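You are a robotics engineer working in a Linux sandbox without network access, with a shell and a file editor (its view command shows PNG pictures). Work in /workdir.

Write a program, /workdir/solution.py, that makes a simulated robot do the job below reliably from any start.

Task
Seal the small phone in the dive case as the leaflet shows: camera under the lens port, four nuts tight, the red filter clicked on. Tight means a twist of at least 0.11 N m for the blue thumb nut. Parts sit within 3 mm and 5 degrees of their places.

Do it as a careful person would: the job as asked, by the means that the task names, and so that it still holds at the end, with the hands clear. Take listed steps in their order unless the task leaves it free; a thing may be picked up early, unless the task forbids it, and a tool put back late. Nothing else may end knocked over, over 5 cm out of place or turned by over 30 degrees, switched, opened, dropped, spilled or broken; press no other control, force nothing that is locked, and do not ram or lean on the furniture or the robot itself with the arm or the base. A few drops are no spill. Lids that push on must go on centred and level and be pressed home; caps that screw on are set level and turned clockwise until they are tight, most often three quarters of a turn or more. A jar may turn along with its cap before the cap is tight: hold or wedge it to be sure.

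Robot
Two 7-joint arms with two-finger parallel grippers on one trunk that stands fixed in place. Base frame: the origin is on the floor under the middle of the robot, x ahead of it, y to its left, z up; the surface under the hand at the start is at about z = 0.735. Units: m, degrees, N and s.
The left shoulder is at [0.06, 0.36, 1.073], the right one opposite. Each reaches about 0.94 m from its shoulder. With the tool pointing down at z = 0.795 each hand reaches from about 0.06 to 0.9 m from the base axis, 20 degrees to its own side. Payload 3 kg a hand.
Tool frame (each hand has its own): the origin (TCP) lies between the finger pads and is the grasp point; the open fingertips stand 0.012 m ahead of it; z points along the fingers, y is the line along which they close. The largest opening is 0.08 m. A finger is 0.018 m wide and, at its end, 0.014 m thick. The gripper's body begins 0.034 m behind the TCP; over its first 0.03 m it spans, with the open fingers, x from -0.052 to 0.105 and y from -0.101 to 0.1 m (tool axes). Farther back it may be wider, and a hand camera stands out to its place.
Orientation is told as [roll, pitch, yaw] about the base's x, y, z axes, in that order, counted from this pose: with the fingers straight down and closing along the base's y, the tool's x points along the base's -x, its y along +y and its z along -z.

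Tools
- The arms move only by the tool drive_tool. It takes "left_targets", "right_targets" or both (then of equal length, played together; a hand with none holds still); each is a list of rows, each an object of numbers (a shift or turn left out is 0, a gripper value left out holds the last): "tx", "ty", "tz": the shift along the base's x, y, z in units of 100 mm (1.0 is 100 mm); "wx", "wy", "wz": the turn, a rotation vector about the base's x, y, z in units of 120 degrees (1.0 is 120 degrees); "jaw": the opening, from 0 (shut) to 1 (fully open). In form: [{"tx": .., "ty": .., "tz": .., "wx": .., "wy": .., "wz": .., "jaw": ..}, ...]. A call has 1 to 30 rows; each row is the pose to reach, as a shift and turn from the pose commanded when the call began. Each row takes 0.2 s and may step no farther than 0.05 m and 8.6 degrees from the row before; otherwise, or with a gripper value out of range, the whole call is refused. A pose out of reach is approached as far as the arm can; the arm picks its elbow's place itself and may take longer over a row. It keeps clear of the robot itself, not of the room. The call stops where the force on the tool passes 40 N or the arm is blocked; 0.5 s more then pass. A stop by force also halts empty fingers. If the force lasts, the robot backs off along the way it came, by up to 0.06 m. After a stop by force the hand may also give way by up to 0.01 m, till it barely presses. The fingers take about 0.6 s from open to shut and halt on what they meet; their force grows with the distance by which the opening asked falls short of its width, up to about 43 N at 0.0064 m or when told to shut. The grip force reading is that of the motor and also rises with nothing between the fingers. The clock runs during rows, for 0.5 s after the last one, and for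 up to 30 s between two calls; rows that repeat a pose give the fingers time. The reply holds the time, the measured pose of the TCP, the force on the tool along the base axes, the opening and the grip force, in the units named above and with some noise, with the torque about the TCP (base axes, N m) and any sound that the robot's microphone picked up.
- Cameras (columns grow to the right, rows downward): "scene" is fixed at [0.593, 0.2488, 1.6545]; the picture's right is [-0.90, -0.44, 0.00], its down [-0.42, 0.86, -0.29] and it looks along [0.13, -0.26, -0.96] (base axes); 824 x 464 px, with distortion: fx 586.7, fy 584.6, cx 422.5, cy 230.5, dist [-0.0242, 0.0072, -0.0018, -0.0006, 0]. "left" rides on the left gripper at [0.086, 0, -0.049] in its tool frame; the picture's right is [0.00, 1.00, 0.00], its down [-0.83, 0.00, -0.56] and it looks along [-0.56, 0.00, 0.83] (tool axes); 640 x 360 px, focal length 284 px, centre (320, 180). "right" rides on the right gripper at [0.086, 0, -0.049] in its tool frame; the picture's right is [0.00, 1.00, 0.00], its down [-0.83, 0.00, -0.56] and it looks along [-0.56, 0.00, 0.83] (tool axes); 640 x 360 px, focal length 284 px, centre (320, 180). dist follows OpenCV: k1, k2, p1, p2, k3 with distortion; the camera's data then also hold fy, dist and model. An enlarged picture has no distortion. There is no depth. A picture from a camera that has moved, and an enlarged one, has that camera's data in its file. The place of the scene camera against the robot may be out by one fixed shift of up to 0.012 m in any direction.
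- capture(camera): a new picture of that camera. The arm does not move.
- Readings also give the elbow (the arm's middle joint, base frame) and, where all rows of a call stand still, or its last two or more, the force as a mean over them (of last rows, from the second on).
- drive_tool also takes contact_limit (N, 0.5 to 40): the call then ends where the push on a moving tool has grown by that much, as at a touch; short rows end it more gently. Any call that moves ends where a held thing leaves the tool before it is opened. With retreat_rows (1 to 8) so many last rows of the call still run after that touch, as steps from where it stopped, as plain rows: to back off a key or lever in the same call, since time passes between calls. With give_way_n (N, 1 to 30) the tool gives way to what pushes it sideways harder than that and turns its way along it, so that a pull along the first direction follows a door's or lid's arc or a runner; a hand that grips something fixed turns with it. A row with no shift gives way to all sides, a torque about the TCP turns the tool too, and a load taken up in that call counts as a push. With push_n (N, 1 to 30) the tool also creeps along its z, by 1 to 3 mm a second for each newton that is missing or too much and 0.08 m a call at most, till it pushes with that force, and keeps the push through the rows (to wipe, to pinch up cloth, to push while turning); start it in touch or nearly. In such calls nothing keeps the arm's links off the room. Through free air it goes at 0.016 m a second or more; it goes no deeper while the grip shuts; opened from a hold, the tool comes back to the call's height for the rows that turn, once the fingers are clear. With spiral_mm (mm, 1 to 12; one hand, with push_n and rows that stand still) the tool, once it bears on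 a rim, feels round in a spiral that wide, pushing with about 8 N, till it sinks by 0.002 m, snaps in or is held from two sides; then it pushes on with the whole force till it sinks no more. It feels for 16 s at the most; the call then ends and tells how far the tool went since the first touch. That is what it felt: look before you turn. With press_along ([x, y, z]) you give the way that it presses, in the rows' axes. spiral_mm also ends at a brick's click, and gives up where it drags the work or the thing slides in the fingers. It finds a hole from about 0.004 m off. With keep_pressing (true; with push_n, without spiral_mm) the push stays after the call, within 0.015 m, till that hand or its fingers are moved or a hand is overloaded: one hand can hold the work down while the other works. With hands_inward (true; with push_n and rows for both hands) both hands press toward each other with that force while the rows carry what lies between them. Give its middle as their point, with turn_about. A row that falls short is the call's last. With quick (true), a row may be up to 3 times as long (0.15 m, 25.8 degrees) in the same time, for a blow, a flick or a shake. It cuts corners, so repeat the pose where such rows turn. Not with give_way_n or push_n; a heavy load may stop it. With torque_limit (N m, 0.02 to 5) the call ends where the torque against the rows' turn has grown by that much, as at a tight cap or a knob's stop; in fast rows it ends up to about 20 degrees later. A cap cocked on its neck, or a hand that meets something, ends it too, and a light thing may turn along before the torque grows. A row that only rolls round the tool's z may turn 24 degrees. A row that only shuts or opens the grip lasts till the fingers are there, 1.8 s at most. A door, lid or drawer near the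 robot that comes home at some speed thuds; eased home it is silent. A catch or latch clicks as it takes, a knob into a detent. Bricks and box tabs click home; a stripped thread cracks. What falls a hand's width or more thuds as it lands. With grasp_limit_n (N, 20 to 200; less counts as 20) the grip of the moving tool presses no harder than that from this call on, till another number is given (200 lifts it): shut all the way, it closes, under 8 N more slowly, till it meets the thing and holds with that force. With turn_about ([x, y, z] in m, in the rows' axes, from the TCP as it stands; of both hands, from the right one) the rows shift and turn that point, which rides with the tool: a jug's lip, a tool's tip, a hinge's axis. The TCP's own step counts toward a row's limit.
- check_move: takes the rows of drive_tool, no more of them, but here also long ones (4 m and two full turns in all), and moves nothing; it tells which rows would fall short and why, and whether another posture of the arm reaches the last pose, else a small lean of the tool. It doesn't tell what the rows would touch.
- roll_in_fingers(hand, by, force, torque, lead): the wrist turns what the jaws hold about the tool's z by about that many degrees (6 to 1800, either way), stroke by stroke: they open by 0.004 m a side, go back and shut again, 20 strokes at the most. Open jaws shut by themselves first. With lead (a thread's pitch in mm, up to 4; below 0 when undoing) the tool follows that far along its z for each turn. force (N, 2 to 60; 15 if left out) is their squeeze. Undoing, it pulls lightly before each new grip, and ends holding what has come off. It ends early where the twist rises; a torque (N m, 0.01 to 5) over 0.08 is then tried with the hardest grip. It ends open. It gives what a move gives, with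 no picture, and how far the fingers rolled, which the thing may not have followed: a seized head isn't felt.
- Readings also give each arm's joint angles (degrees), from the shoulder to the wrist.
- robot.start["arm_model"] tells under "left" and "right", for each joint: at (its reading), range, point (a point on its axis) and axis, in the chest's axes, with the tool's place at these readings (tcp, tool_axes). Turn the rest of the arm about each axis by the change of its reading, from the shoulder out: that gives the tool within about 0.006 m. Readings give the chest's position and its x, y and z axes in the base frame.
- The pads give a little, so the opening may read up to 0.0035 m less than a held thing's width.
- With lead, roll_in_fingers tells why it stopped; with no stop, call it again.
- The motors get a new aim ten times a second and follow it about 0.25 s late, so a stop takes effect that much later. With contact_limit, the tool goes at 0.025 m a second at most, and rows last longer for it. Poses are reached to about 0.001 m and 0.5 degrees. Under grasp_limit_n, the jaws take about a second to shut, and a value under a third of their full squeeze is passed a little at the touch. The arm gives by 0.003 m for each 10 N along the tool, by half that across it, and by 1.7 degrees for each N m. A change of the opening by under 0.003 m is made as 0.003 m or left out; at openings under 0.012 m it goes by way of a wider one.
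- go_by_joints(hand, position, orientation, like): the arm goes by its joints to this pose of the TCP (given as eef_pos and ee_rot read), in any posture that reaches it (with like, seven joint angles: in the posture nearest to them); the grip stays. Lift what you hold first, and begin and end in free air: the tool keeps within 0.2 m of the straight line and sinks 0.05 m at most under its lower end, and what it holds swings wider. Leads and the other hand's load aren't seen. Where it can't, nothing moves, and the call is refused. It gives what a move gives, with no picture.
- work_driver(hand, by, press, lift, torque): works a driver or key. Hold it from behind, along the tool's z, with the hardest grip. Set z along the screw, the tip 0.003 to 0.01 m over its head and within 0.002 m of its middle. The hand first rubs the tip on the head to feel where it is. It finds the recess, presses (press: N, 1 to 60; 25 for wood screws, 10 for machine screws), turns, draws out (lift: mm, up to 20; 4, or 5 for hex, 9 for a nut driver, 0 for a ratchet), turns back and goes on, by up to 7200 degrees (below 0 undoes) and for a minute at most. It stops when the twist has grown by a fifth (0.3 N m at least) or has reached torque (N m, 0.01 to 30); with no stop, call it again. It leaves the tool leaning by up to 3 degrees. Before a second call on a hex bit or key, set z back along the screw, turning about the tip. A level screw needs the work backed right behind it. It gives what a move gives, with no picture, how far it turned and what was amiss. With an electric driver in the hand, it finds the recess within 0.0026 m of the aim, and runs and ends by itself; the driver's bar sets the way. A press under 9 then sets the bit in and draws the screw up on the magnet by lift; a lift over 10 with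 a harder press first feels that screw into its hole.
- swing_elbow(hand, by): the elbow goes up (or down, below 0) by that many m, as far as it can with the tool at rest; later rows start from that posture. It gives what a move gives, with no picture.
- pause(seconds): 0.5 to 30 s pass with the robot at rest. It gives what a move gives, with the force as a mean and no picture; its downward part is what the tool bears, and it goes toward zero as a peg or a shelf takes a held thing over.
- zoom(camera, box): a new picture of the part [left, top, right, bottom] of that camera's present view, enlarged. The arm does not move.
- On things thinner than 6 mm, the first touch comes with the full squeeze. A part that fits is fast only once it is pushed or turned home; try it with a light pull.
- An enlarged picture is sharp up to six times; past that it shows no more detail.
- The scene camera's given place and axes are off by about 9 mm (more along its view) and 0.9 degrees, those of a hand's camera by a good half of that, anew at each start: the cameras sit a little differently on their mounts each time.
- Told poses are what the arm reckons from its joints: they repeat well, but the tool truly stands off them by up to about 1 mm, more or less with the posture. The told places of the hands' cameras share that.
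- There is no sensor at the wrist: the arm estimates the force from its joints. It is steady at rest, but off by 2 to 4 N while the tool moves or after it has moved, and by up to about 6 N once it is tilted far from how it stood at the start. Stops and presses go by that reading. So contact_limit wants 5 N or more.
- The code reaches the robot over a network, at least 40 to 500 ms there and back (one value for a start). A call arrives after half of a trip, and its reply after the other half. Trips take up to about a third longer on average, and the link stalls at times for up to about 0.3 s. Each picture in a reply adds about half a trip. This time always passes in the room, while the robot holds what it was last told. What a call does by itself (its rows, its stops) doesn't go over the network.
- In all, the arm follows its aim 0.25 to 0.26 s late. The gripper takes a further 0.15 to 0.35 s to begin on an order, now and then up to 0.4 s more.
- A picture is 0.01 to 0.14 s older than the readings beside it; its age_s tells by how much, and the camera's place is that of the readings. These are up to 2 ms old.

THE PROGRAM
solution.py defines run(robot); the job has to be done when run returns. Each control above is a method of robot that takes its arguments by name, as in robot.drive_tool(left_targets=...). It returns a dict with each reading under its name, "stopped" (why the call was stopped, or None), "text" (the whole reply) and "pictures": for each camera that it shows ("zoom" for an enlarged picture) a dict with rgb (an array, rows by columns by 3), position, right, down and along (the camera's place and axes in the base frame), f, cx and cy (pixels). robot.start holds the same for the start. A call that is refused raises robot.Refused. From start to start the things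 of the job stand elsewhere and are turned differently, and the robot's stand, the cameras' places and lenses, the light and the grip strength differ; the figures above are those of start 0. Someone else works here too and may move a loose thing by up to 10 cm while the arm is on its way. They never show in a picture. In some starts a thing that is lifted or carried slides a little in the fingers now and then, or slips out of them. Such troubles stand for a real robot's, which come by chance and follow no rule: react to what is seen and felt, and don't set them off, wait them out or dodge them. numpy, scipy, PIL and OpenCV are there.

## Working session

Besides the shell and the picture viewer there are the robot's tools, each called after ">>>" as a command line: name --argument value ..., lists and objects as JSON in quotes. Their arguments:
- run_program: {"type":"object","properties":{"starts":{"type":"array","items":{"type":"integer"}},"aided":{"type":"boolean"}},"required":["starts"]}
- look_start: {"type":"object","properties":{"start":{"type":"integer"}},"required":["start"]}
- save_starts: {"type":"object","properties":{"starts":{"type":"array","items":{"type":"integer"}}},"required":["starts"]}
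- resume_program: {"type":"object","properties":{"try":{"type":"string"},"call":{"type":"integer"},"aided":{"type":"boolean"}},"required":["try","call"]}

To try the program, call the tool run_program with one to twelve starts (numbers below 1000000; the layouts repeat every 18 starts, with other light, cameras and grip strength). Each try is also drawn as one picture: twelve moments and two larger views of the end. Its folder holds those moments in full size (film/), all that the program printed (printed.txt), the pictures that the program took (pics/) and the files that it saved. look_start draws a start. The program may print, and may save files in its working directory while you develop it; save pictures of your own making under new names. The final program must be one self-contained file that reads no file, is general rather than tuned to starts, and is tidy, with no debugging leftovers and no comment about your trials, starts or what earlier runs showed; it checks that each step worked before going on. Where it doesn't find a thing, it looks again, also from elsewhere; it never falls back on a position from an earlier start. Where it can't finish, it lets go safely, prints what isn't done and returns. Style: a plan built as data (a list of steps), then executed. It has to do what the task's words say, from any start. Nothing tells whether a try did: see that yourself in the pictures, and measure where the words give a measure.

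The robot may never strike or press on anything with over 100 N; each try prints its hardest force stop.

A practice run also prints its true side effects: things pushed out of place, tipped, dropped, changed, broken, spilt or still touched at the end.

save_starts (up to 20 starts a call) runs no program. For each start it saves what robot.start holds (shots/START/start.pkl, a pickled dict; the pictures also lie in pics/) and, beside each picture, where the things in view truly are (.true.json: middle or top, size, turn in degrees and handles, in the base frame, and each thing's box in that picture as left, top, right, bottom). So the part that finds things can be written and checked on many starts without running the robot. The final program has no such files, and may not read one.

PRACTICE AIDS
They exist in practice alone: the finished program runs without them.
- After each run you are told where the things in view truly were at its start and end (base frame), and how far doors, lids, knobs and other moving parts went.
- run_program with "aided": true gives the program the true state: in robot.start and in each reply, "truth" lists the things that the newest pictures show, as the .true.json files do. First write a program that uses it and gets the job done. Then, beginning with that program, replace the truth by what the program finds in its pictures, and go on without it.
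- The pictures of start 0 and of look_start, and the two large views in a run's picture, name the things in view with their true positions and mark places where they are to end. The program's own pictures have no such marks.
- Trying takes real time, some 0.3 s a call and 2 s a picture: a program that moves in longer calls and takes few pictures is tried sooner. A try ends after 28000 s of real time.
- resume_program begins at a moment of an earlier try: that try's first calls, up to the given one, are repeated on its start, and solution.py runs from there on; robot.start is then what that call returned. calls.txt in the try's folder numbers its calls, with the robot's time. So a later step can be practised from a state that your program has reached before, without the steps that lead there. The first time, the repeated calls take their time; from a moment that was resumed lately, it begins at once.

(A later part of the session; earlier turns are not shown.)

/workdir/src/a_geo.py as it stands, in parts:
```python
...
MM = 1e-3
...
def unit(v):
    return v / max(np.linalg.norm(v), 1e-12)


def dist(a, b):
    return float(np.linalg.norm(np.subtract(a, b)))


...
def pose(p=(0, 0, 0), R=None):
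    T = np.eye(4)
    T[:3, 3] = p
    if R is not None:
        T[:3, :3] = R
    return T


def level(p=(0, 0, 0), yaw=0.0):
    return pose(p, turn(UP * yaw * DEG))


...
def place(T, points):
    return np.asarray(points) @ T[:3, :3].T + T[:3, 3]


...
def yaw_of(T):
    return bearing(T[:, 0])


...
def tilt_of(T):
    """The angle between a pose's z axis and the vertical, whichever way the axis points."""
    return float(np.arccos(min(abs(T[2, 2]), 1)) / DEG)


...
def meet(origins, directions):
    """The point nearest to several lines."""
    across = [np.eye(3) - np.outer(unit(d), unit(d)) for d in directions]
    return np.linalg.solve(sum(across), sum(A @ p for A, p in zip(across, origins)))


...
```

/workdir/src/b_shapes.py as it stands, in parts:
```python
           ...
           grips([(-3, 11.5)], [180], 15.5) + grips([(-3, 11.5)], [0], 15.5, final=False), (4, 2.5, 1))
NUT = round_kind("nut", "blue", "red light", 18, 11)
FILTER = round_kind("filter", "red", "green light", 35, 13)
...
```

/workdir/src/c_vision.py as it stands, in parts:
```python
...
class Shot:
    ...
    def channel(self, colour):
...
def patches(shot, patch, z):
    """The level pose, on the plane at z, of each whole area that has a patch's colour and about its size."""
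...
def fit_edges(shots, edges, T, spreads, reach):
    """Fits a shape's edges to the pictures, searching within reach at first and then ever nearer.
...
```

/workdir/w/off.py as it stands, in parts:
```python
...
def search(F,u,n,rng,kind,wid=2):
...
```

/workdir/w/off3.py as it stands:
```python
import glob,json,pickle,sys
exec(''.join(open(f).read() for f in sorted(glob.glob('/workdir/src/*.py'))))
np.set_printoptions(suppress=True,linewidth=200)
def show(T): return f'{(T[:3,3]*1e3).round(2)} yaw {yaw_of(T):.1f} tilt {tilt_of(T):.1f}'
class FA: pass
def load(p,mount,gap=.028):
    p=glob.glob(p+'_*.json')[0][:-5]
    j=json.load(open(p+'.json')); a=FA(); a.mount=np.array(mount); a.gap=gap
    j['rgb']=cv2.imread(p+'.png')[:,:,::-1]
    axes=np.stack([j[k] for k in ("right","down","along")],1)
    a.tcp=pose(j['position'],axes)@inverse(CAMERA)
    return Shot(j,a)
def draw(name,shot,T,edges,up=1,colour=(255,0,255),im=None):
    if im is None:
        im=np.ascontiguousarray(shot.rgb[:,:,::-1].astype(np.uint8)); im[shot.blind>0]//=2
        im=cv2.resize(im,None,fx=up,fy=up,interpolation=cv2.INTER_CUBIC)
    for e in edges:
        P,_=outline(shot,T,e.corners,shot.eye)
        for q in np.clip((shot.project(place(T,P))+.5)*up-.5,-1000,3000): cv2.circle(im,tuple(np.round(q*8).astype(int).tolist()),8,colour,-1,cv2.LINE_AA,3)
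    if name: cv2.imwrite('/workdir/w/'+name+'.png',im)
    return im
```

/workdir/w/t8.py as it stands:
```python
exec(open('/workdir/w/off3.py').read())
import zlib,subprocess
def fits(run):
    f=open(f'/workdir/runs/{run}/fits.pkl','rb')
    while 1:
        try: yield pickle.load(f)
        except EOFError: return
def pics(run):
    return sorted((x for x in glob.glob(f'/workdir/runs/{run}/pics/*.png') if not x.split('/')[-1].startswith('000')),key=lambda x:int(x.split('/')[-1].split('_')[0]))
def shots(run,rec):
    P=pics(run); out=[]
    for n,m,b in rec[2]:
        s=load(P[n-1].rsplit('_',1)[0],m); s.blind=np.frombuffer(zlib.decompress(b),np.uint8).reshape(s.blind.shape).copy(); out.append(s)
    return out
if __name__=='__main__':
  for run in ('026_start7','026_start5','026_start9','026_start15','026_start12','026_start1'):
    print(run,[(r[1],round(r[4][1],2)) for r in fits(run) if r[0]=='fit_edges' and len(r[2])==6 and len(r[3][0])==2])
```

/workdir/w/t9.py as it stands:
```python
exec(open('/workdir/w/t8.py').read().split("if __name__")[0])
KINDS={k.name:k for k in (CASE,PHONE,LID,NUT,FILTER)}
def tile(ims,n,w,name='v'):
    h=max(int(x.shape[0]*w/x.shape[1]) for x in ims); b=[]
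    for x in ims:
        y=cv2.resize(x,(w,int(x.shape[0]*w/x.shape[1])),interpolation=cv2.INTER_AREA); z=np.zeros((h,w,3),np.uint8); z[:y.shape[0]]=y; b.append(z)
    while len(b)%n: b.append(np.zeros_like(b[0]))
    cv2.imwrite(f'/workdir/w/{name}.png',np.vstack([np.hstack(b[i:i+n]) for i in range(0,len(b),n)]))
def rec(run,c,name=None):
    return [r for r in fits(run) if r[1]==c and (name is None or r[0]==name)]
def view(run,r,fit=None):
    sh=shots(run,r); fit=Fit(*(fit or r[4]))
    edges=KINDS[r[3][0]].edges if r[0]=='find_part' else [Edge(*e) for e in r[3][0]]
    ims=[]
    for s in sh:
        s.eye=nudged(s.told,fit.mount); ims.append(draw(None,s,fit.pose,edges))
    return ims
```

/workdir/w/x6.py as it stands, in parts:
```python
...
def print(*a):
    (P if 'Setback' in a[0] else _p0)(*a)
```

View /workdir/runs/039_start7/film.png

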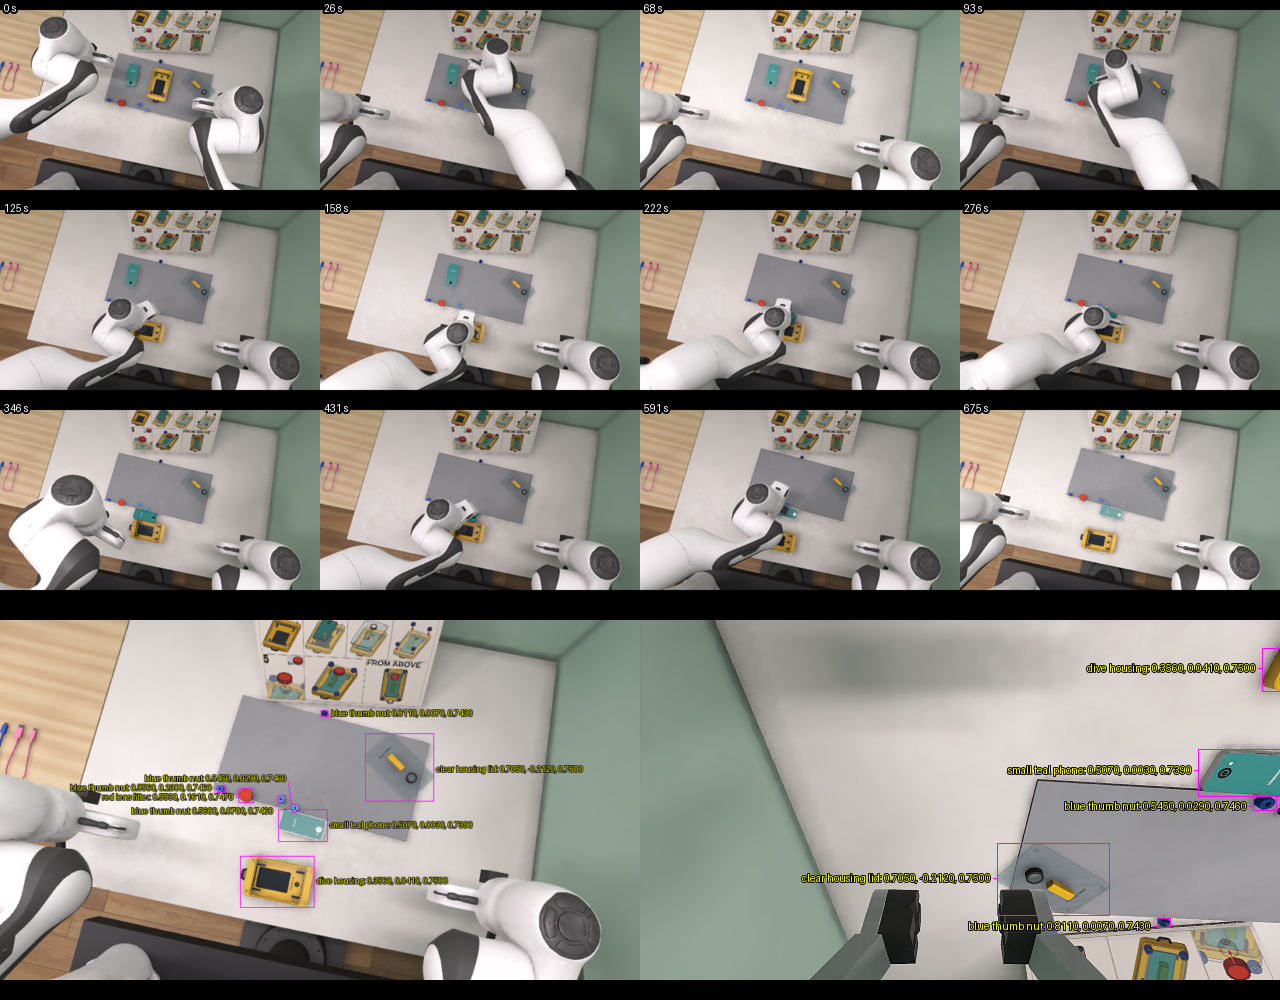

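```bash
cd /workdir; cat runs/039_start9/log.txt | cut -c1-220 | sed -n '30,130p'
```

```text
[  186.7 c167 p49]   fit phone q 0.95 [766.1 -78.8 741.3] yaw -80.6 tilt 0.2 | d [0.1 0.  0.4] 
[  192.7 c173 p50]   fit phone q 0.84 [766.  -79.1 741.7] yaw -80.5 tilt 0.1 | d [-0.2 -0.3  0.4] 
[  197.0 c175 p50]    feel right 16.0 short 0.0 F [0.2 0.1 0.1] gap 0.0679
[  200.4 c177 p50]   grasp phone right cost 0.7 final True lean 0 yaw 99 stretch 0.681 open 68 gap 55.7 grip 26.8 held [-0.   0.  13.4] 0
[  205.2 c180 p50]   DROP ('phone', 0) [105. -27.  -0.]
[  206.5 c181 p50] Setback at 'lay the phone in, camera at the port's end': dropped on purpose
[  233.5 c204 p58]   board q 0.85
[  233.5 c204 p58]   board [ 691.9 -144.3  735.5] yaw 0.2 tilt 0.0 | housing [443.   5.]; phone [542. -19.]; lid [ 712. -320.]; nut [577.  63.]; nut [616.  49.]; nut [623. -23.]; nut [833. -50.]; filter [551. 120.]
[  243.2 c211 p60]   fit housing q 0.78 [442.2   5.  735.8] yaw -89.9 tilt 0.1 | d [-0.5  0.2  0.1] 
[  252.4 c218 p62]   fit phone q 0.93 [541.5 -18.8 739.5] yaw -95.1 tilt 7.7 | d [-0.7 -0.  -2. ] 
[  258.1 c224 p63]   fit phone q 1.00 [541.4 -18.7 739.4] yaw -95.2 tilt 7.7 | d [-0.1  0.1 -0.1] 
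[  262.4 c226 p63]    feel right 16.0 short 0.0 F [-2.  -0.6  0.3] gap 0.0632
[  265.8 c228 p63]   grasp phone right cost 1.9 final True lean 8 yaw 85 stretch 0.494 open 63 gap 55.4 grip 26.6 held [-0.2  0.  15.1] 0
[  269.7 c232 p64]   fit phone q 1.00 [442.9   4.5 775.6] yaw -89.9 tilt 0.6 | d [ 0.6 -0.6  0.5] 
[  269.7 c233 p65]   fit housing q 0.67 [442.6   4.7 736. ] yaw -89.9 tilt 0.2 | d [ 0.3 -0.3  0.2] 
[  274.6 c235 p65]    feel right 18.0 short 0.0 F [-1.4 -0.3  3.1] gap 0.0554
[  286.2 c246 p69]   fit housing q 0.97 [442.7   4.8 735.3] yaw -90.0 tilt 0.3 | d [ 0.1  0.1 -0.7] 
[  286.2 c246 p69]   fit phone q 1.00 [442.9   4.5 739.2] yaw -90.0 tilt 0.5 | d [ 0.3 -0.2 -0.8] 
[  286.2 c246 p69]   measured phone [0.3 0.2 3.9] yaw 0.1 tilt 0.5
[  286.2 c246 p69] == 6 put the lid on, port over the camera  (real 162 s, table 735.5)
[  293.1 c252 p71]   fit lid q 1.00 [ 721.7 -339.1  741.8] yaw -56.4 tilt 0.5 | d [ 10.1 -19.    0.3] 
[  299.6 c258 p72]   fit lid q 1.00 [ 721.7 -339.1  742.4] yaw -56.4 tilt 0.1 | d [0.1 0.  0.5] 
[  303.9 c260 p72]    feel right 16.0 short 0.0 F [-0.7 -1.5  0. ] gap 0.0273
[  306.8 c262 p72]   grasp lid right cost 0.0 final True lean 0 yaw 124 stretch 0.582 open 28 gap 15.7 grip 26.6 held [ 2.5  0.  19.9] 0
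[  311.6 c265 p72]   DROP ('lid', 1) [ 26. -32.  -0.]
[  313.0 c266 p72] Setback at 'put the lid on, port over the camera': dropped on purpose
[  339.3 c289 p80]   board q 0.97
[  339.3 c289 p80]   board [ 691.9 -144.2  735.5] yaw 0.2 tilt 0.0 | housing [443.   5.]; phone [443.   4.]; lid [470.  -1.]; nut [577.  63.]; nut [617.  49.]; nut [622. -23.]; nut [833. -49.]; filter [550. 121.]
[  349.7 c296 p82]   fit housing q 0.71 [442.2   5.2 735.6] yaw -89.9 tilt 0.4 | d [-0.5  0.3  0.3] 
[  358.2 c305 p86]   fit housing q 0.70 [442.7   4.9 735.7] yaw -89.9 tilt 0.3 | d [ 0.5 -0.3  0.1] 
[  358.2 c305 p86]   fit lid q 1.00 [469.7 -27.1 760. ] yaw -90.2 tilt 7.0 | d [ -0.  -26.3  -1.5] 
[  358.2 c305 p86]   measured lid [32.  26.9 24.3] yaw -0.3 tilt 7.0
[  365.3 c311 p88]   fit lid q 1.00 [470.  -27.  760.3] yaw -90.1 tilt 7.1 | d [0.3 0.1 0.3] 
[  370.2 c317 p89]   fit lid q 1.00 [469.8 -27.3 760.6] yaw -90.0 tilt 7.2 | d [-0.1 -0.3  0.3] 
[  374.5 c319 p89]    feel right 16.0 short 0.0 F [-0.6  1.8  0.6] gap 0.0275
[  377.5 c321 p89]   grasp lid right cost -0.3 final True lean 7 yaw 90 stretch 0.458 open 28 gap 15.7 grip 27.1 held [ 2.5 -0.  19.3] 0
[  381.0 c325 p90]   fit lid q 0.95 [443.4   4.6 780. ] yaw -89.9 tilt 0.4 | d [ 0.9 -0.2 -0.1] 
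[  381.0 c326 p91]   fit housing q 0.89 [442.7   4.5 736.1] yaw -90.0 tilt 0.2 | d [ 0.  -0.4  0.4] 
[  385.8 c328 p91]    feel right 20.0 short 0.0 F [-1.6 -1.3  5.3] gap 0.0157
[  395.8 c339 p95]   fit housing q 0.98 [442.8   4.7 735.3] yaw -89.9 tilt 0.3 | d [ 0.1  0.2 -0.8] 
[  395.8 c339 p95]   fit lid q 1.00 [443.3   4.8 751.4] yaw -90.0 tilt 0.9 | d [ 0.5  0.3 -0.7] 
[  395.8 c339 p95]   measured lid [-0.1  0.5 16.1] yaw -0.1 tilt 0.9
[  395.8 c339 p95] == 7 set nut 1 on its stud  (real 219 s, table 735.5)
[  402.3 c345 p97]   fit nut q 0.94 [621.1 -22.9 746.9] yaw 135.7 tilt 2.6 | d [-1.4 -0.4 -0.1] 
[  408.8 c351 p98]   fit nut q 1.00 [620.6 -22.6 746.9] yaw 135.6 tilt 0.0 | d [-0.4  0.3  0. ] 
[  413.0 c353 p98]    feel right 16.0 short 0.0 F [-0.8 -0.8  0.6] gap 0.0316
[  416.0 c355 p98]   grasp nut right cost 0.0 final True lean 0 yaw 136 stretch 0.577 open 30 gap 16.2 grip 26.8 held [0.1 0.  8.5] 0
[  418.8 c357 p98]   DROP ('nut', 2) [74. 24. -0.]
[  420.0 c358 p98] Setback at 'set nut 1 on its stud': dropped on purpose
[  444.9 c380 p106]   board q 0.92
[  444.9 c380 p106]   board [ 692.1 -144.4  735.5] yaw 0.1 tilt 0.0 | housing [443.   5.]; phone [443.   4.]; lid [443.   5.]; nut [553. -43.]; nut [617.  49.]; nut [833. -49.]; nut [578.  62.]; filter [550. 120.]
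[  454.1 c387 p108]   fit housing q 0.87 [442.3   5.3 735.8] yaw -89.9 tilt 0.1 | d [-0.5  0.6  0.5] 
[  463.1 c394 p110]   fit nut q 0.89 [552.2 -43.3 745.6] yaw -141.8 tilt 52.8 | d [-0.6 -0.6 -1.4] 
[  468.6 c400 p111]   fit nut q 0.92 [552.  -43.1 745.3] yaw -141.4 tilt 52.8 | d [-0.2  0.2 -0.3] 
[  472.9 c402 p111]    feel right 16.0 short 0.0 F [ 0.  -0.1  1.7] gap 0.0302
[  475.8 c404 p111]   grasp nut right cost 5.8 final False lean 9 yaw -3 stretch 0.483 open 30 gap 16.2 grip 26.8 held [ 1.6  0.  10.1] 45
[  487.6 c410 p111]    feel right 24.0 short 4.2 F [ 1.9 -0.6  0.7] gap 0.0162
[  490.6 c412 p111]   put nut [581.9 -24.6 750.4] yaw -30.0 tilt 0.0 lean 45
[  499.0 c420 p113]   fit nut q 0.97 [584.  -26.3 747.5] yaw -54.4 tilt 2.0 | d [ 2.1 -1.7 -2.9] 
[  506.0 c426 p114]   fit nut q 1.00 [583.9 -26.3 747.5] yaw -54.8 tilt 0.0 | d [-0.2  0.1 -0. ] 
[  510.3 c428 p114]    feel right 16.0 short 0.0 F [-1.4 -1.2 -0.8] gap 0.031
[  513.4 c430 p114]   grasp nut right cost -0.7 final True lean 0 yaw 126 stretch 0.544 open 30 gap 16.2 grip 27.4 held [-0.1  0.   8.6] 0
[  516.3 c433 p115]   fit nut q 1.00 [480.3 -67.8 811.5] yaw 120.4 tilt 1.2 | d [ 0.1  0.4 -0.6] 
[  516.3 c434 p116]   fit housing q 0.92 [442.6   4.7 735.8] yaw -90.0 tilt 0.2 | d [ 0.3 -0.5  0. ] 
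[  520.3 c436 p116]    feel right 10.5 short 0.0 F [-2.7 -1.9  5. ] gap 0.0162
[  528.9 c447 p120]   fit housing q 0.89 [442.6   4.6 735.8] yaw -89.9 tilt 0.3 | d [ 0.  -0.1 -0. ] 
[  528.9 c447 p120]   fit nut q 0.99 [480.7 -68.7 766.7] yaw -66.0 tilt 0.3 | d [ 0.1 -0.3 -0.1] 
[  528.9 c447 p120]   measured nut [73.3 37.9 30.9] yaw 24.0 tilt 0.3
[  528.9 c447 p120] == 8 screw nut 1 down  (real 289 s, table 735.5)
[  532.6 c449 p121]   fit housing q 0.98 [442.7   4.6 735.8] yaw -90.0 tilt 0.2 | d [ 0.1 -0.   0. ] 
[  536.9 c451 p121]    feel right 14.0 short 0.0 F [0.5 0.4 0. ] gap 0.0281
[  577.5 c452 p121]    roll_in_fingers ['fingers rolled: 760.0', 'strokes: 5']
[  584.7 c455 p122]   fit housing q 0.99 [442.9   2.9 736.1] yaw -91.0 tilt 0.2 | d [ 0.2 -1.7  0.3] 
[  588.9 c457 p122]    feel right 14.0 short 0.0 F [-0.2  0.1 -0.4] gap 0.0281
[  629.6 c458 p122]    roll_in_fingers ['fingers rolled: 760.0', 'strokes: 5']
[  636.7 c461 p123]   fit housing q 0.99 [442.9   0.8 735.9] yaw -92.2 tilt 0.2 | d [-0.  -2.1 -0.2] 
[  641.9 c464 p123]    feel right 14.0 short 0.0 F [-0.7  0.2  0.8] gap 0.0284
[  688.4 c465 p123]    roll_in_fingers ['fingers rolled: 638.0', 'strokes: 6', 'stopped: the twist at the wrist rose to the torque asked for']
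[  697.0 c474 p127]   fit housing q 0.97 [443.3  -2.  735.7] yaw -93.4 tilt 0.4 | d [ 0.5 -2.8 -0.2] 
[  697.0 c474 p127]   fit nut q 0.99 [477.  -77.3 761.7] yaw -49.3 tilt 1.1 | d [-1.  -3.3 -0.2] 
[  697.0 c474 p127]   measured nut [73.2 38.1 26. ] yaw 44.2 tilt 1.1
[  697.0 c474 p127] == 9 set nut 2 on its stud  (real 371 s, table 735.5)
[  706.9 c481 p129]   fit nut q 0.94 [575.3  62.5 746.6] yaw -139.3 tilt 0.5 | d [-2.3  0.1 -0.4] 
[  711.6 c487 p130]   fit nut q 1.00 [575.6  62.5 746.6] yaw -139.5 tilt 0.0 | d [ 0.3 -0.   0. ] 
[  715.9 c489 p130]    feel left 16.0 short 0.0 F [1.3 1.4 2. ] gap 0.0299
[  718.8 c491 p130]   grasp nut left cost 0.0 final True lean 0 yaw -34 stretch 0.519 open 30 gap 16.8 grip 27.5 held [-0.1  0.   9. ] 0
[  722.0 c494 p131]   fit nut q 1.00 [409.8  74.2 813.7] yaw -63.0 tilt 1.0 | d [-0.5  0.8  0.7] 
[  722.0 c495 p132]   fit housing q 0.91 [443.1  -1.8 735.9] yaw -93.5 tilt 0.4 | d [-0.2  0.2  0.2] 
[  726.2 c497 p132]    feel left 10.5 short 1.4 F [-1.3  1.6  3.2] gap 0.0168
[  737.0 c508 p136]   fit housing q 0.85 [443.2  -1.6 735.8] yaw -93.5 tilt 0.4 | d [ 0.2  0.2 -0.1] 
[  737.0 c508 p136]   fit nut q 0.74 [409.9  72.8 765.5] yaw 82.2 tilt 21.5 | d [ 0.3 -0.9 -1. ] 
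[  737.0 c508 p136]   measured nut [-72.2 -37.7  29.7] yaw 175.6 tilt 21.5
[  744.5 c514 p138]   fit nut q 0.99 [409.5  73.8 766.3] yaw 44.4 tilt 0.9 | d [-0.4  1.   0.8] 
[  750.7 c520 p139]   fit nut q 0.94 [409.6  73.6 766.3] yaw 44.6 tilt 0.0 | d [ 0.1 -0.2  0. ] 
[  754.9 c522 p139]    feel left 16.0 short 0.0 F [-0.9  0.7  0.9] gap 0.0307
[  757.9 c524 p139]   grasp nut left cost 0.0 final True lean 0 yaw -151 stretch 0.375 open 30 gap 16.5 grip 26.9 held [-0.7  0.   8.3] 0
[  761.9 c527 p140]   fit nut q 0.85 [411.2  72.  810.1] yaw -63.8 tilt 4.5 | d [ 0.8 -1.7 -2.3] 
[  761.9 c528 p141]   fit housing q 0.00 [443.2  -1.6 735.8] yaw -93.5 tilt 0.0 | d [0. 0. 0.] 
[  761.9 c528 p141] Setback at 'set nut 2 on its stud': the housing is not seen where it should be
[  768.7 c533 p141]    feel left 24.0 short 29.8 F [-1.1  2.2  4.3] gap 0.0165
[  772.6 c535 p141]   put nut [581.9 -24.6 747.4] yaw -60.0 tilt 2.9 lean 8
```

```bash
cd /workdir; cat > w/t16.py <<'E'
import re,glob,numpy as np
rows={}
for f in sorted(glob.glob('runs/03[3-9]*/log.txt')):
    L=open(f).read().split('\n'); step=''
    for i,l in enumerate(L):
        m=re.search(r'== \d+ (\w+)',l)
        if m: step=m.group(1)
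        m=re.search(r'measured (\w+) \[(.*?)\] yaw (\S+) tilt (\S+)',l)
        if m:
            p=np.array(m.group(2).split(),float); q=float(re.search(r' q (\S+)',L[i-1]).group(1))
            rows.setdefault((m.group(1),step),[]).append((f.split('/')[1],re.search(r'c(\d+)',l).group(1),p,float(m.group(3)),float(m.group(4)),q))
for k,R in rows.items():
    c={'nut':(73,38),'filter':(44.1,0)}.get(k[0],(0,0))
    d=np.array([np.hypot(*(abs(r[2][:2])-c)) for r in R]); z=np.array([r[2][2] for r in R]); t=np.array([r[4] for r in R]); q=np.array([r[5] for r in R])
    pc=[0,1,10,50,90,99,100]
    print(k,len(R)); print('  d',np.percentile(d,pc).round(1),'z',np.percentile(z,pc).round(1),'\n  t',np.percentile(t,pc).round(1),'q',np.percentile(q,pc).round(2))
    for r,dd in zip(R,d):
        if dd>1.5 or r[4]>8 or r[5]<0.7 or abs(r[2][2]-np.median(z))>1.2: print('    ',r)
E
python w/t16.py
```

```text
('phone', 'lay') 49
  d [ 0.   0.1  0.2  0.5  0.8 10.4 18.9] z [ 3.5  3.5  3.9  4.   4.2  9.7 14.2] 
  t [0.1 0.1 0.1 0.3 0.5 1.5 2.3] q [0.83 0.83 0.97 1.   1.   1.   1.  ]
     ('039_start2', '220', array([-11.9,  14.7,  14.2]), 1.2, 2.3, 1.0)
('lid', 'put') 60
  d [ 0.   0.1  0.2  0.7  1.2 38.3 41.8] z [16.  16.  16.1 16.3 16.6 30.1 30.1] 
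  t [0.  0.1 0.2 0.6 3.2 6.9 7. ] q [0.86 0.86 0.95 1.   1.   1.   1.  ]
     ('038_start12', '307', array([20.5, 25.6, 21.9]), -0.1, 6.9, 1.0)
     ('038_start2', '333', array([17.1, 31.5, 24.5]), -0.0, 5.9, 1.0)
     ('038_start3', '301', array([ 8.6,  7.2, 30.1]), -0.2, 0.5, 1.0)
     ('039_start11', '378', array([ 3.5,  5.9, 30.1]), -0.1, 0.8, 1.0)
     ('039_start9', '305', array([32. , 26.9, 24.3]), -0.3, 7.0, 1.0)
('nut', 'set') 201
  d [ 0.   0.   0.1  0.2  0.6 29.  30.9] z [ 4.6  5.  26.4 30.9 31.3 31.6 32.1] 
  t [ 0.1  0.2  0.5  1.3  2.5 21.5 89.1] q [0.47 0.81 0.91 0.97 0.99 1.   1.  ]
     ('033_start16', '527', array([ 73.3, -38.2,  30.3]), 37.3, 10.1, 0.82)
     ('033_start16', '590', array([ 86.6, -35.3,  14. ]), -124.8, 40.3, 0.47)
     ('036_start37', '713', array([ 72.8, -38.7,  26.2]), -15.3, 0.6, 0.97)
     ('036_start48', '516', array([ 73.1, -38.1,  26.1]), -22.4, 0.5, 0.94)
     ('036_start51', '284', array([72.9, 38.1, 32.1]), -63.1, 2.4, 0.87)
     ('038_start14', '387', array([62.9, 64.8,  4.9]), 19.4, 1.8, 0.86)
     ('038_start3', '565', array([-80.7,  58.2,   5. ]), 164.4, 0.7, 0.87)
     ('038_start3', '599', array([-73.6,  38.4,  26.1]), 77.8, 0.9, 0.99)
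     ('038_start3', '915', array([ 73.1, -37.9,  26.3]), 12.4, 1.3, 0.97)
     ('038_start6', '413', array([44.4, 49.7, 26.1]), -129.8, 0.8, 0.98)
     ('039_start0', '420', array([54.2, 60.1,  7.6]), -106.4, 89.1, 0.92)
     ('039_start11', '524', array([72.7, 38.1, 25.9]), -55.5, 1.8, 0.93)
     ('039_start11', '760', array([-80.2,  66.8,   4.6]), -10.7, 1.8, 0.93)
     ('039_start11', '909', array([ 73.2, -38.6,  25.8]), 28.2, 0.4, 0.97)
     ('039_start12', '930', array([ 73.5, -38. ,  26.5]), -52.1, 4.4, 0.93)
     ('039_start12', '1068', array([ 72.6, -37.6,  26.7]), -19.7, 0.7, 0.96)
     ('039_start3', '689', array([-73.5,  37.7,  26.3]), 74.1, 0.6, 0.97)
     ('039_start5', '641', array([-72.9,  38.9,  26.1]), -19.9, 1.5, 0.83)
     ('039_start9', '508', array([-72.2, -37.7,  29.7]), 175.6, 21.5, 0.74)
     ('039_start9', '571', array([-96.5, -37.9,  25.9]), 169.2, 1.0, 0.99)
     ('039_start9', '630', array([-89.1, -37.7,  25.4]), 38.3, 2.4, 0.96)
     ('039_start9', '686', array([-92.3, -38.1,  25.8]), -161.4, 2.1, 0.96)
     ('039_start9', '750', array([-92.1, -38.4,  26. ]), -150.0, 0.8, 0.97)
     ('039_start9', '815', array([-79.9, -38. ,  26.4]), -174.6, 1.2, 0.97)
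     ('039_start9', '879', array([-92. , -38.1,  26.2]), 77.5, 1.9, 0.96)
     ('039_start9', '944', array([-87.7, -38.1,  25.8]), 164.8, 1.5, 0.99)
('nut', 'screw') 180
  d [0.  0.  0.1 0.2 0.3 0.5 0.6] z [24.9 25.3 25.7 26.1 26.4 26.8 26.8] 
  t [ 0.   0.1  0.5  1.2  2.4  5.6 10.7] q [0.71 0.82 0.93 0.97 0.99 1.   1.  ]
     ('033_start25', '410', array([73. , 37.7, 26.8]), 171.6, 10.7, 0.71)
     ('036_start51', '449', array([-73.2,  38.1,  24.9]), 145.6, 2.3, 0.9)
('filter', 'set') 47
  d [ 0.1  0.2  0.3  0.6  1.6 11.3 13.6] z [30.1 30.1 30.2 30.5 34.5 37.3 37.4] 
  t [ 0.2  0.3  1.1  1.9  4.5 26.7 27.1] q [0.61 0.65 0.74 0.78 0.82 0.88 0.88]
     ('033_start20', '667', array([45.6,  0.4, 30.2]), 7.3, 2.1, 0.84)
     ('035_start29', '734', array([42.6, -0.4, 30.3]), -61.1, 1.9, 0.61)
     ('039_start0', '1057', array([44.7, -0.8, 37.1]), -63.7, 1.3, 0.71)
     ('039_start11', '1085', array([40.1,  7.7, 35.1]), 114.2, 27.1, 0.7)
     ('039_start11', '1139', array([40.6,  5.5, 33.9]), 154.8, 23.0, 0.75)
     ('039_start12', '1269', array([44.5, -1.2, 37. ]), -30.2, 1.5, 0.81)
     ('039_start3', '1053', array([42.8, -3.2, 37.4]), -28.9, 4.0, 0.78)
     ('039_start3', '1117', array([44. , -0.4, 36.5]), -25.9, 4.9, 0.72)
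     ('039_start5', '959', array([33. ,  7.9, 34.1]), 154.6, 26.2, 0.82)
('filter', 'click') 40
  d [0.1 0.1 0.3 0.6 0.9 1.3 1.4] z [28.7 28.7 29.  29.2 29.6 29.8 29.9] 
  t [0.3 0.3 0.8 1.8 2.9 5.5 6.5] q [0.72 0.72 0.74 0.79 0.84 0.86 0.86]
```

```bash
cd /workdir; cat > w/t17.py <<'E'
exec(open('/workdir/w/t9.py').read())
run='039_start9'
R=rec(run,508,'find_part')+rec(run,514,'find_part')
ims=[]
for r in R: ims+=view(run,r)
tile(ims,2,640)
E
python w/t17.py
```

```text
(no output)
```

View /workdir/w/v.png

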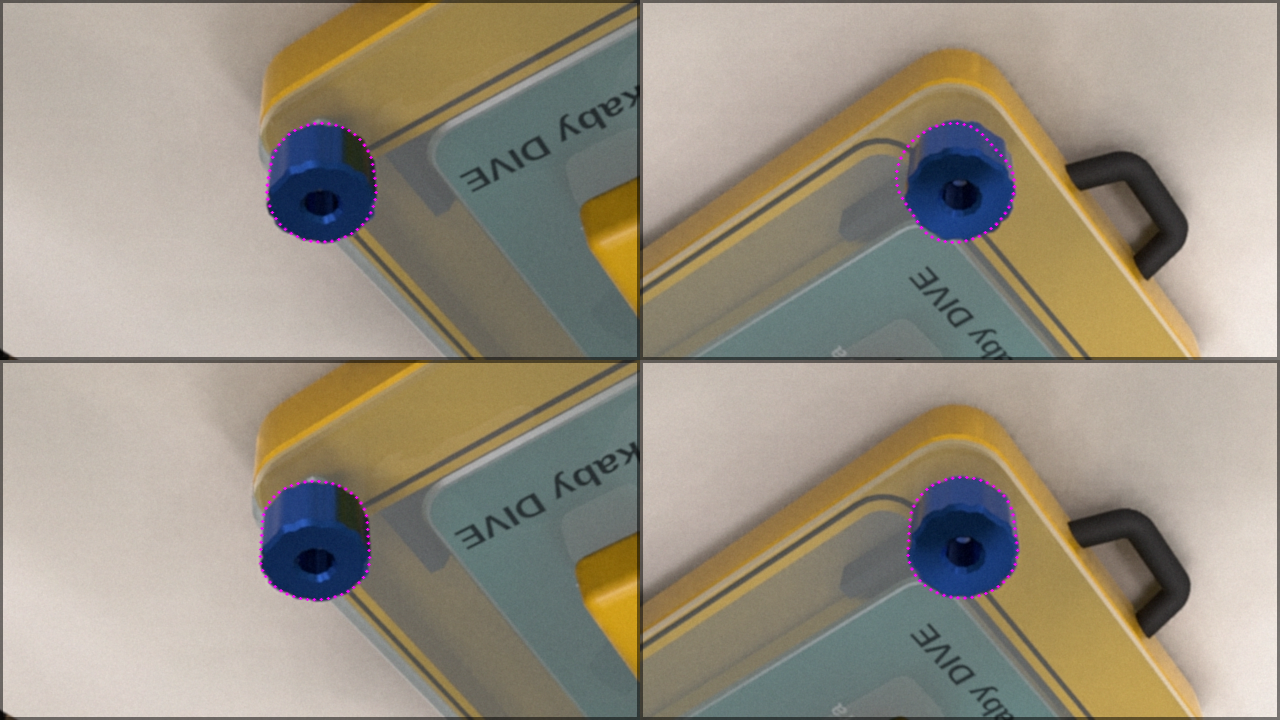

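```bash
cd /workdir; cat w/t8.py | head -60; cat > w/t17.py <<'E'
exec(open('/workdir/w/t9.py').read())
run='039_start9'
for c in (508,514):
    r=rec(run,c,'find_part')[0]
    sh=shots(run,r); kind=KINDS[r[3][0]]; guess=r[3][1]; spreads=r[3][2]
    mark = kind.patch.middle
    middle, heading, sightings = place(guess, mark), yaw_of(guess), []
    for shot in sh:
        seen = sorted(patches(shot, kind.patch, middle[2]), key=lambda T: dist(T[:3, 3], middle))
        sightings += [(shot.eye[:3, 3], T) for T in seen[:1] if dist(T[:3, 3], middle) < 35 * MM]
    print(middle,[T[:3,3] for _,T in sightings])
    middle = meet([eye for eye, _ in sightings], [T[:3, 3] - eye for eye, T in sightings]); print(middle)
    for lie in kind.lies:
        f=fit_edges(sh, kind.edges, level(middle, heading) @ lie @ pose(-mark), spreads, 4*MM); print(round(f.quality,2),(f.pose[:3,3]*1e3).round(1),round(tilt_of(f.pose),1))
    cv2.imwrite(f'w/ch{c}.png',np.hstack([np.clip((s.channel('red light')-1.1)*350,0,255).astype(np.uint8) for s in sh]))
cv2.imwrite('w/v.png',np.vstack([cv2.imread(f'w/ch{c}.png') for c in (508,514)]))
E
python w/t17.py
```

```text
exec(open('/workdir/w/off3.py').read())
import zlib,subprocess
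def fits(run):
    f=open(f'/workdir/runs/{run}/fits.pkl','rb')
    while 1:
        try: yield pickle.load(f)
        except EOFError: return
def pics(run):
    return sorted((x for x in glob.glob(f'/workdir/runs/{run}/pics/*.png') if not x.split('/')[-1].startswith('000')),key=lambda x:int(x.split('/')[-1].split('_')[0]))
def shots(run,rec):
    P=pics(run); out=[]
    for n,m,b in rec[2]:
        s=load(P[n-1].rsplit('_',1)[0],m); s.blind=np.frombuffer(zlib.decompress(b),np.uint8).reshape(s.blind.shape).copy(); out.append(s)
    return out
if __name__=='__main__':
  for run in ('026_start7','026_start5','026_start9','026_start15','026_start12','026_start1'):
    print(run,[(r[1],round(r[4][1],2)) for r in fits(run) if r[0]=='fit_edges' and len(r[2])==6 and len(r[3][0])==2])
[0.40960893 0.07368326 0.76649785] [array([0.40857156, 0.07306872, 0.76649785]), array([0.41030151, 0.07394064, 0.76649785])]
[0.4095522  0.07444937 0.76828119]
0.72 [410.   73.2 765.8] 6.5
0.69 [410.1  73.1 765.8] 5.7
0.68 [410.   73.3 765.7] 7.4
0.73 [409.9  72.8 765.5] 21.7
0.66 [409.9  73.2 766.1] 25.3
0.67 [409.9  73.6 766.4] 18.6
0.7 [410.1  73.2 766.1] 5.3
0.6 [410.1  73.8 767. ] 73.4
0.57 [410.5  74.  766.9] 76.0
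0.65 [411.1  73.7 767.6] 70.3
0.56 [411.   73.6 767.2] 80.5
0.56 [409.7  73.  765.9] 89.6
0.58 [410.4  73.2 766.5] 64.2
[0.40994688 0.07280045 0.76551127] [array([0.40734244, 0.07303047, 0.76551127]), array([0.41041388, 0.07348322, 0.76551127])]
[0.40897701 0.0747518  0.76841472]
0.98 [409.5  73.8 766.3] 0.9
0.79 [409.6  73.7 766. ] 19.3
0.91 [409.5  73.8 766.3] 2.8
0.95 [409.5  73.8 766.3] 0.4
0.99 [409.5  73.8 766.3] 0.8
0.99 [409.6  73.8 766.3] 1.7
0.81 [409.6  73.7 766. ] 15.6
0.59 [409.7  74.2 766.8] 76.8
0.71 [409.3  73.8 766.1] 69.7
0.52 [409.7  74.  766.4] 82.5
0.55 [410.6  74.5 767.6] 80.7
0.56 [409.2  73.4 766.1] 88.6
0.64 [409.6  73.8 766.1] 85.3
```

View /workdir/w/v.png

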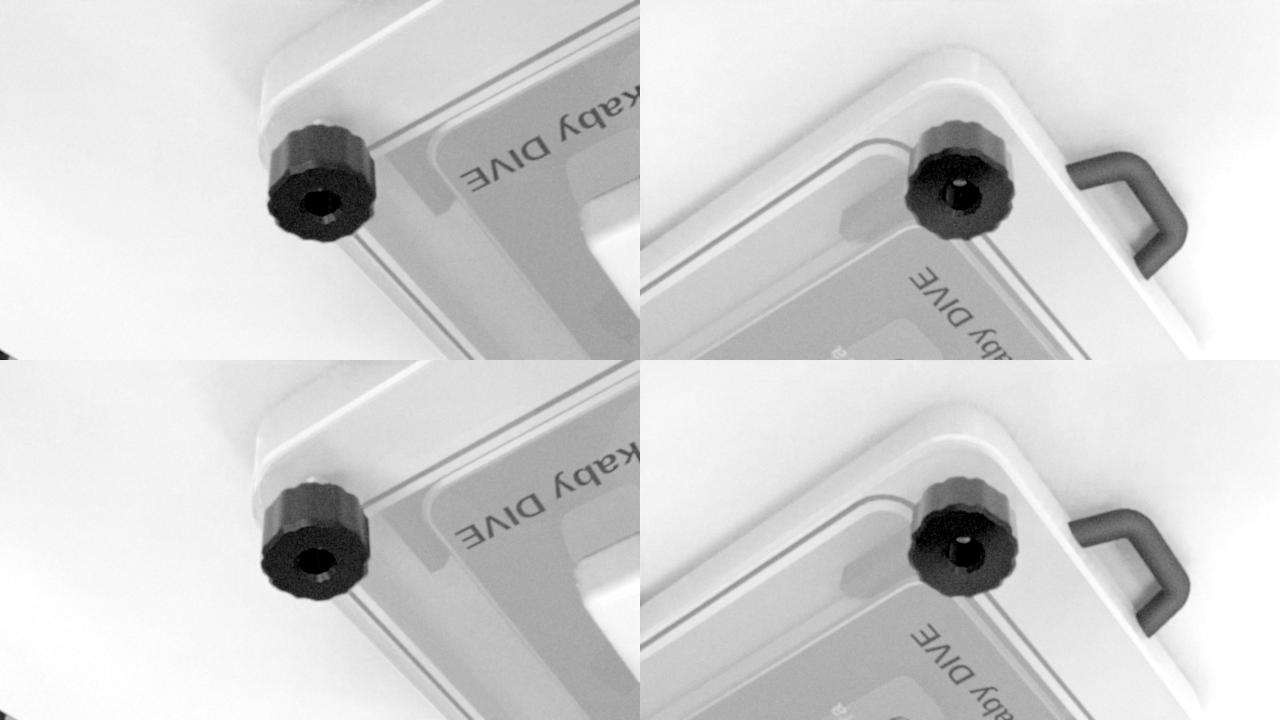

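```bash
cd /workdir; sed -n '497,515p' runs/039_start9/calls.txt | cut -c1-260; ls runs/039_start9/pics | grep -E '^(50[0-9]|51[0-4])_.*json' | while read f; do echo $f; python -c "
import json,sys
d=json.load(open('runs/039_start9/pics/$f')); print({k:d[k] for k in d if k in ('position','age_s','f','along')})"; done; cat w/log.py | head -70
```

```text
497 726.2 s drive_tool
498 727.5 s drive_tool
499 729.3 s drive_tool
500 729.4 s check_move
501 730.6 s drive_tool
502 733.4 s go_by_joints
503 733.4 s zoom
504 733.5 s zoom
505 733.7 s check_move
506 737.0 s go_by_joints
507 737.1 s zoom
508 737.2 s zoom
509 737.5 s check_move
510 740.9 s go_by_joints
511 741.0 s zoom
512 741.1 s check_move
513 744.5 s go_by_joints
514 744.5 s zoom
515 745.3 s check_move
501_zoom.json
{'position': [0.5551, -0.1127, 0.8685], 'along': [-0.4829, 0.2818, -0.8291], 'f': 507.5, 'age_s': 0.075}
508_zoom.json
{'position': [0.5542, -0.1153, 0.8657], 'along': [-0.4855, 0.2843, -0.8268], 'f': 508.2, 'age_s': 0.074}


# ---- dev logging
import pickle, time, functools, base64, traceback
np.set_printoptions(suppress=True, linewidth=200)
_L={}
def show(T): return f'{(T[:3,3]*1e3).round(1)} yaw {yaw_of(T):.1f} tilt {tilt_of(T):.1f}'
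import builtins
def P(*a):
    with open('log.txt','a') as f: builtins.print(f"[{_L['link'].readings.get('time_s',0):7.1f} c{_L['n']} p{_L['pic']}]",*a,file=f)
def print(*a): P(*a); builtins.print(*(str(x)[:150] for x in a),flush=True)
def hook(cls,name):
    def deco(f):
        old=getattr(cls,name)
        setattr(cls,name,lambda *a,**k:f(old,*a,**k)); return f
    return deco
@hook(Link,'call')
def _(old,self,control,**k):
    _L['link']=self; _L['n']+=1
    r=old(self,control,**k)
    if r.get('pictures'): _L['pic']+=len(r['pictures'])
    if 'truth' in r: _L['truth']=r['truth']
    if control=='check_move':
        if 'fall short' in r['text'] and (VERBOSE or 'another posture' not in r['text']): P('   check:',r['text'][:260])
    else:
        ex=[l[:130] for l in r['text'].split('\n') if l.startswith(('stopped','heard','fingers rolled','strokes','since','spiral','felt')) and 'as much as was asked' not in l or 'out of reach' in l or 'spiral_mm' in k and not l.startswith(('left_','right_','time_s','chest'))]
        if ex and control!='swing_elbow': P('  ',control,ex)
    return r
@hook(Arm,'feel')
def _(old,self,shift,force):
    s=old(self,shift,force); P(f'   feel {self.side} {np.linalg.norm(shift)*1e3:.1f} short {s*1e3:.1f} F',self.reading('ft_force'),'gap',self.gap); return s
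@hook(Arm,'press')
def _(old,self,force,**k):
    a=self.tcp; s=old(self,force,**k); P(f'   press {force} {k} moved',((self.tcp-a)[:3,3]*1e3).round(1),s); return s
@hook(Job,'accept')
def _(old,self,thing,fit):
    P(f'  fit {thing.kind.name} q {fit.quality:.2f}',show(fit.pose),'| d',((fit.pose-thing.pose)[:3,3]*1e3).round(1), (np.r_[fit.mount[:3]*1e3,fit.mount[3:]/DEG].round(2) if _L.get('cal') and fit.mount is not None else ''))
    return old(self,thing,fit)
@hook(Job,'measure')
def _(old,self,thing,arm):
    s=old(self,thing,arm); P('  measured',thing.kind.name,show(s)); return s
@hook(Job,'pick_up')
def _(old,self,thing,seat=None):
    g=old(self,thing,seat); a=g.arm
    P(f'  grasp {thing.kind.name} {a.side} cost {g.cost:.1f} final {g.final} lean {tilt_of(g.pose):.0f} yaw {a.yaw(g.pose):.0f} stretch {a.stretch(g.pose):.3f} open {g.opening*1e3:.0f} gap {a.gap*1e3:.1f} grip',a.reading('grip_force'),'held',(a.held[:3,3]*1e3).round(1),f'{tilt_of(a.held):.0f}'); return g
@hook(Job,'put_down')
def _(old,self,arm):
    t=arm.load; old(self,arm); P('  put',t.kind.name,show(t.pose),f'lean {tilt_of(arm.aim):.0f}')
@hook(Bench,'note')
def _(old,self,shots):
    try: old(self,shots)
    finally:
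        if self.case: P('  board',show(self.board),'|','; '.join(f'{t.kind.name} {(t.pose[:2,3]*1e3).round()}' for t in self.things))
@hook(Arm,'glide')
def _(old,self,goal,want):
    t=self.link.readings['time_s']; r=time.time(); q0=self.reading('joint angles'); _L['legs']=_L.get('legs',0)+1
    try: old(self,goal,want)
    finally:
        q=self.reading('joint angles'); e=dist(self.tcp[:3,3],goal[:3,3])*1e3; dt=self.link.readings['time_s']-t
        low=stack(*map(self.extent,self.sweep([q0,q])))[:,2].min()*1e3
        if VERBOSE or abs(q-want).max()>14 or low<783 or e>2.5 or dt>10 or time.time()-r>15: P('   glide',self.side,show(goal),q,(want-q).round(),f'low {low:.0f} err {e:.1f} t {dt:.1f} real {time.time()-r:.1f}')
@hook(Job,'cross')
def _(old,self,arm,goal,gap=None):
    _L['legs']=0; q0=arm.reading('joint angles'); old(self,arm,goal,gap)
    if _L['legs']>3: P('   legs',_L['legs'],arm.side,q0,arm.reading('joint angles'))
@hook(Job,'feel_height')
def _(old,self,arm):
    z=old(self,arm); P(f'  felt {arm.side} {z*1e3:.1f}'); return z
import zlib
_FITS=[]
```

```bash
cd /workdir; cat > w/t18.py <<'E'
exec(open('/workdir/w/t9.py').read())
import json
P=pics('039_start9')
for n in range(132,139):
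    d=json.load(open(P[n][:-4]+'.json')); print(n+1,P[n].split('/')[-1],d['position'],d['along'],d['right'],d['age_s'],d['f'])
D=[]
for run in sorted(glob.glob('/workdir/runs/03[5-9]*')):
    P=pics(run.split('/')[-1]); J=[json.load(open(p[:-4]+'.json')) for p in P]
    for a,b in zip(J,J[1:]):
        d=dist(a['position'],b['position'])
        if d<0.004: D.append(d*1e3)
print(len(D),np.percentile(D,[50,90,99,100]))
E
python w/t18.py
```

```text
133 552_zoom.png [0.471, 0.1484, 0.8865] [-0.4405, -0.5403, -0.717] [0.7727, -0.6349, 0.0037] 0.088 928.3
134 553_zoom.png [0.471, 0.1486, 0.8864] [-0.4399, -0.5415, -0.7165] [0.7727, -0.6348, 0.0054] 0.097 365.0
135 556_zoom.png [0.3554, 0.1195, 0.8952] [0.4321, -0.3578, -0.8278] [0.6365, 0.7713, -0.0011] 0.088 878.6
136 557_zoom.png [0.3554, 0.1195, 0.8952] [0.432, -0.3579, -0.8278] [0.6366, 0.7712, -0.0011] 0.098 415.0
137 560_zoom.png [0.4713, 0.148, 0.8856] [-0.4393, -0.5416, -0.7168] [0.7751, -0.6319, 0.0024] 0.098 924.6
138 563_zoom.png [0.3549, 0.1182, 0.8941] [0.4376, -0.3564, -0.8256] [0.6319, 0.775, 0.0004] 0.078 877.3
139 569_zoom.png [0.4845, 0.1166, 0.8593] [-0.4897, -0.2769, -0.8268] [0.4916, -0.8708, 0.0005] 0.069 1277.5
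1414 [0.1        2.11398729 3.46974633 3.97743636]
```

```bash
cd /workdir; cat > w/t18.py <<'E'
exec(open('/workdir/w/t9.py').read())
import json
D=[]
for run in sorted(glob.glob('/workdir/runs/03[5-9]*')):
    run=run.split('/')[-1]
    P=pics(run); J=[json.load(open(p[:-4]+'.json')) for p in P]; N=[int(p.split('/')[-1].split('_')[0]) for p in P]
    for k,(a,b) in enumerate(zip(J,J[1:])):
        if N[k+1]-N[k]==1 and dist(a['position'],b['position'])<0.004:
            pa=np.array(a['position'])+0.17*unit(np.array(a['along'])); pb=np.array(b['position'])+0.17*unit(np.array(b['along']))
            D.append((dist(pa,pb)*1e3,a['age_s']))
D=np.array(D)
print(len(D),np.percentile(D[:,0],[10,50,75,90,95,99,100]).round(2), np.percentile(D[:,1],[0,50,100]))
E
python w/t18.py
```

```text
1164 [0.02 0.1  0.14 0.19 0.28 0.64 1.44] [0.013 0.041 0.138]
```

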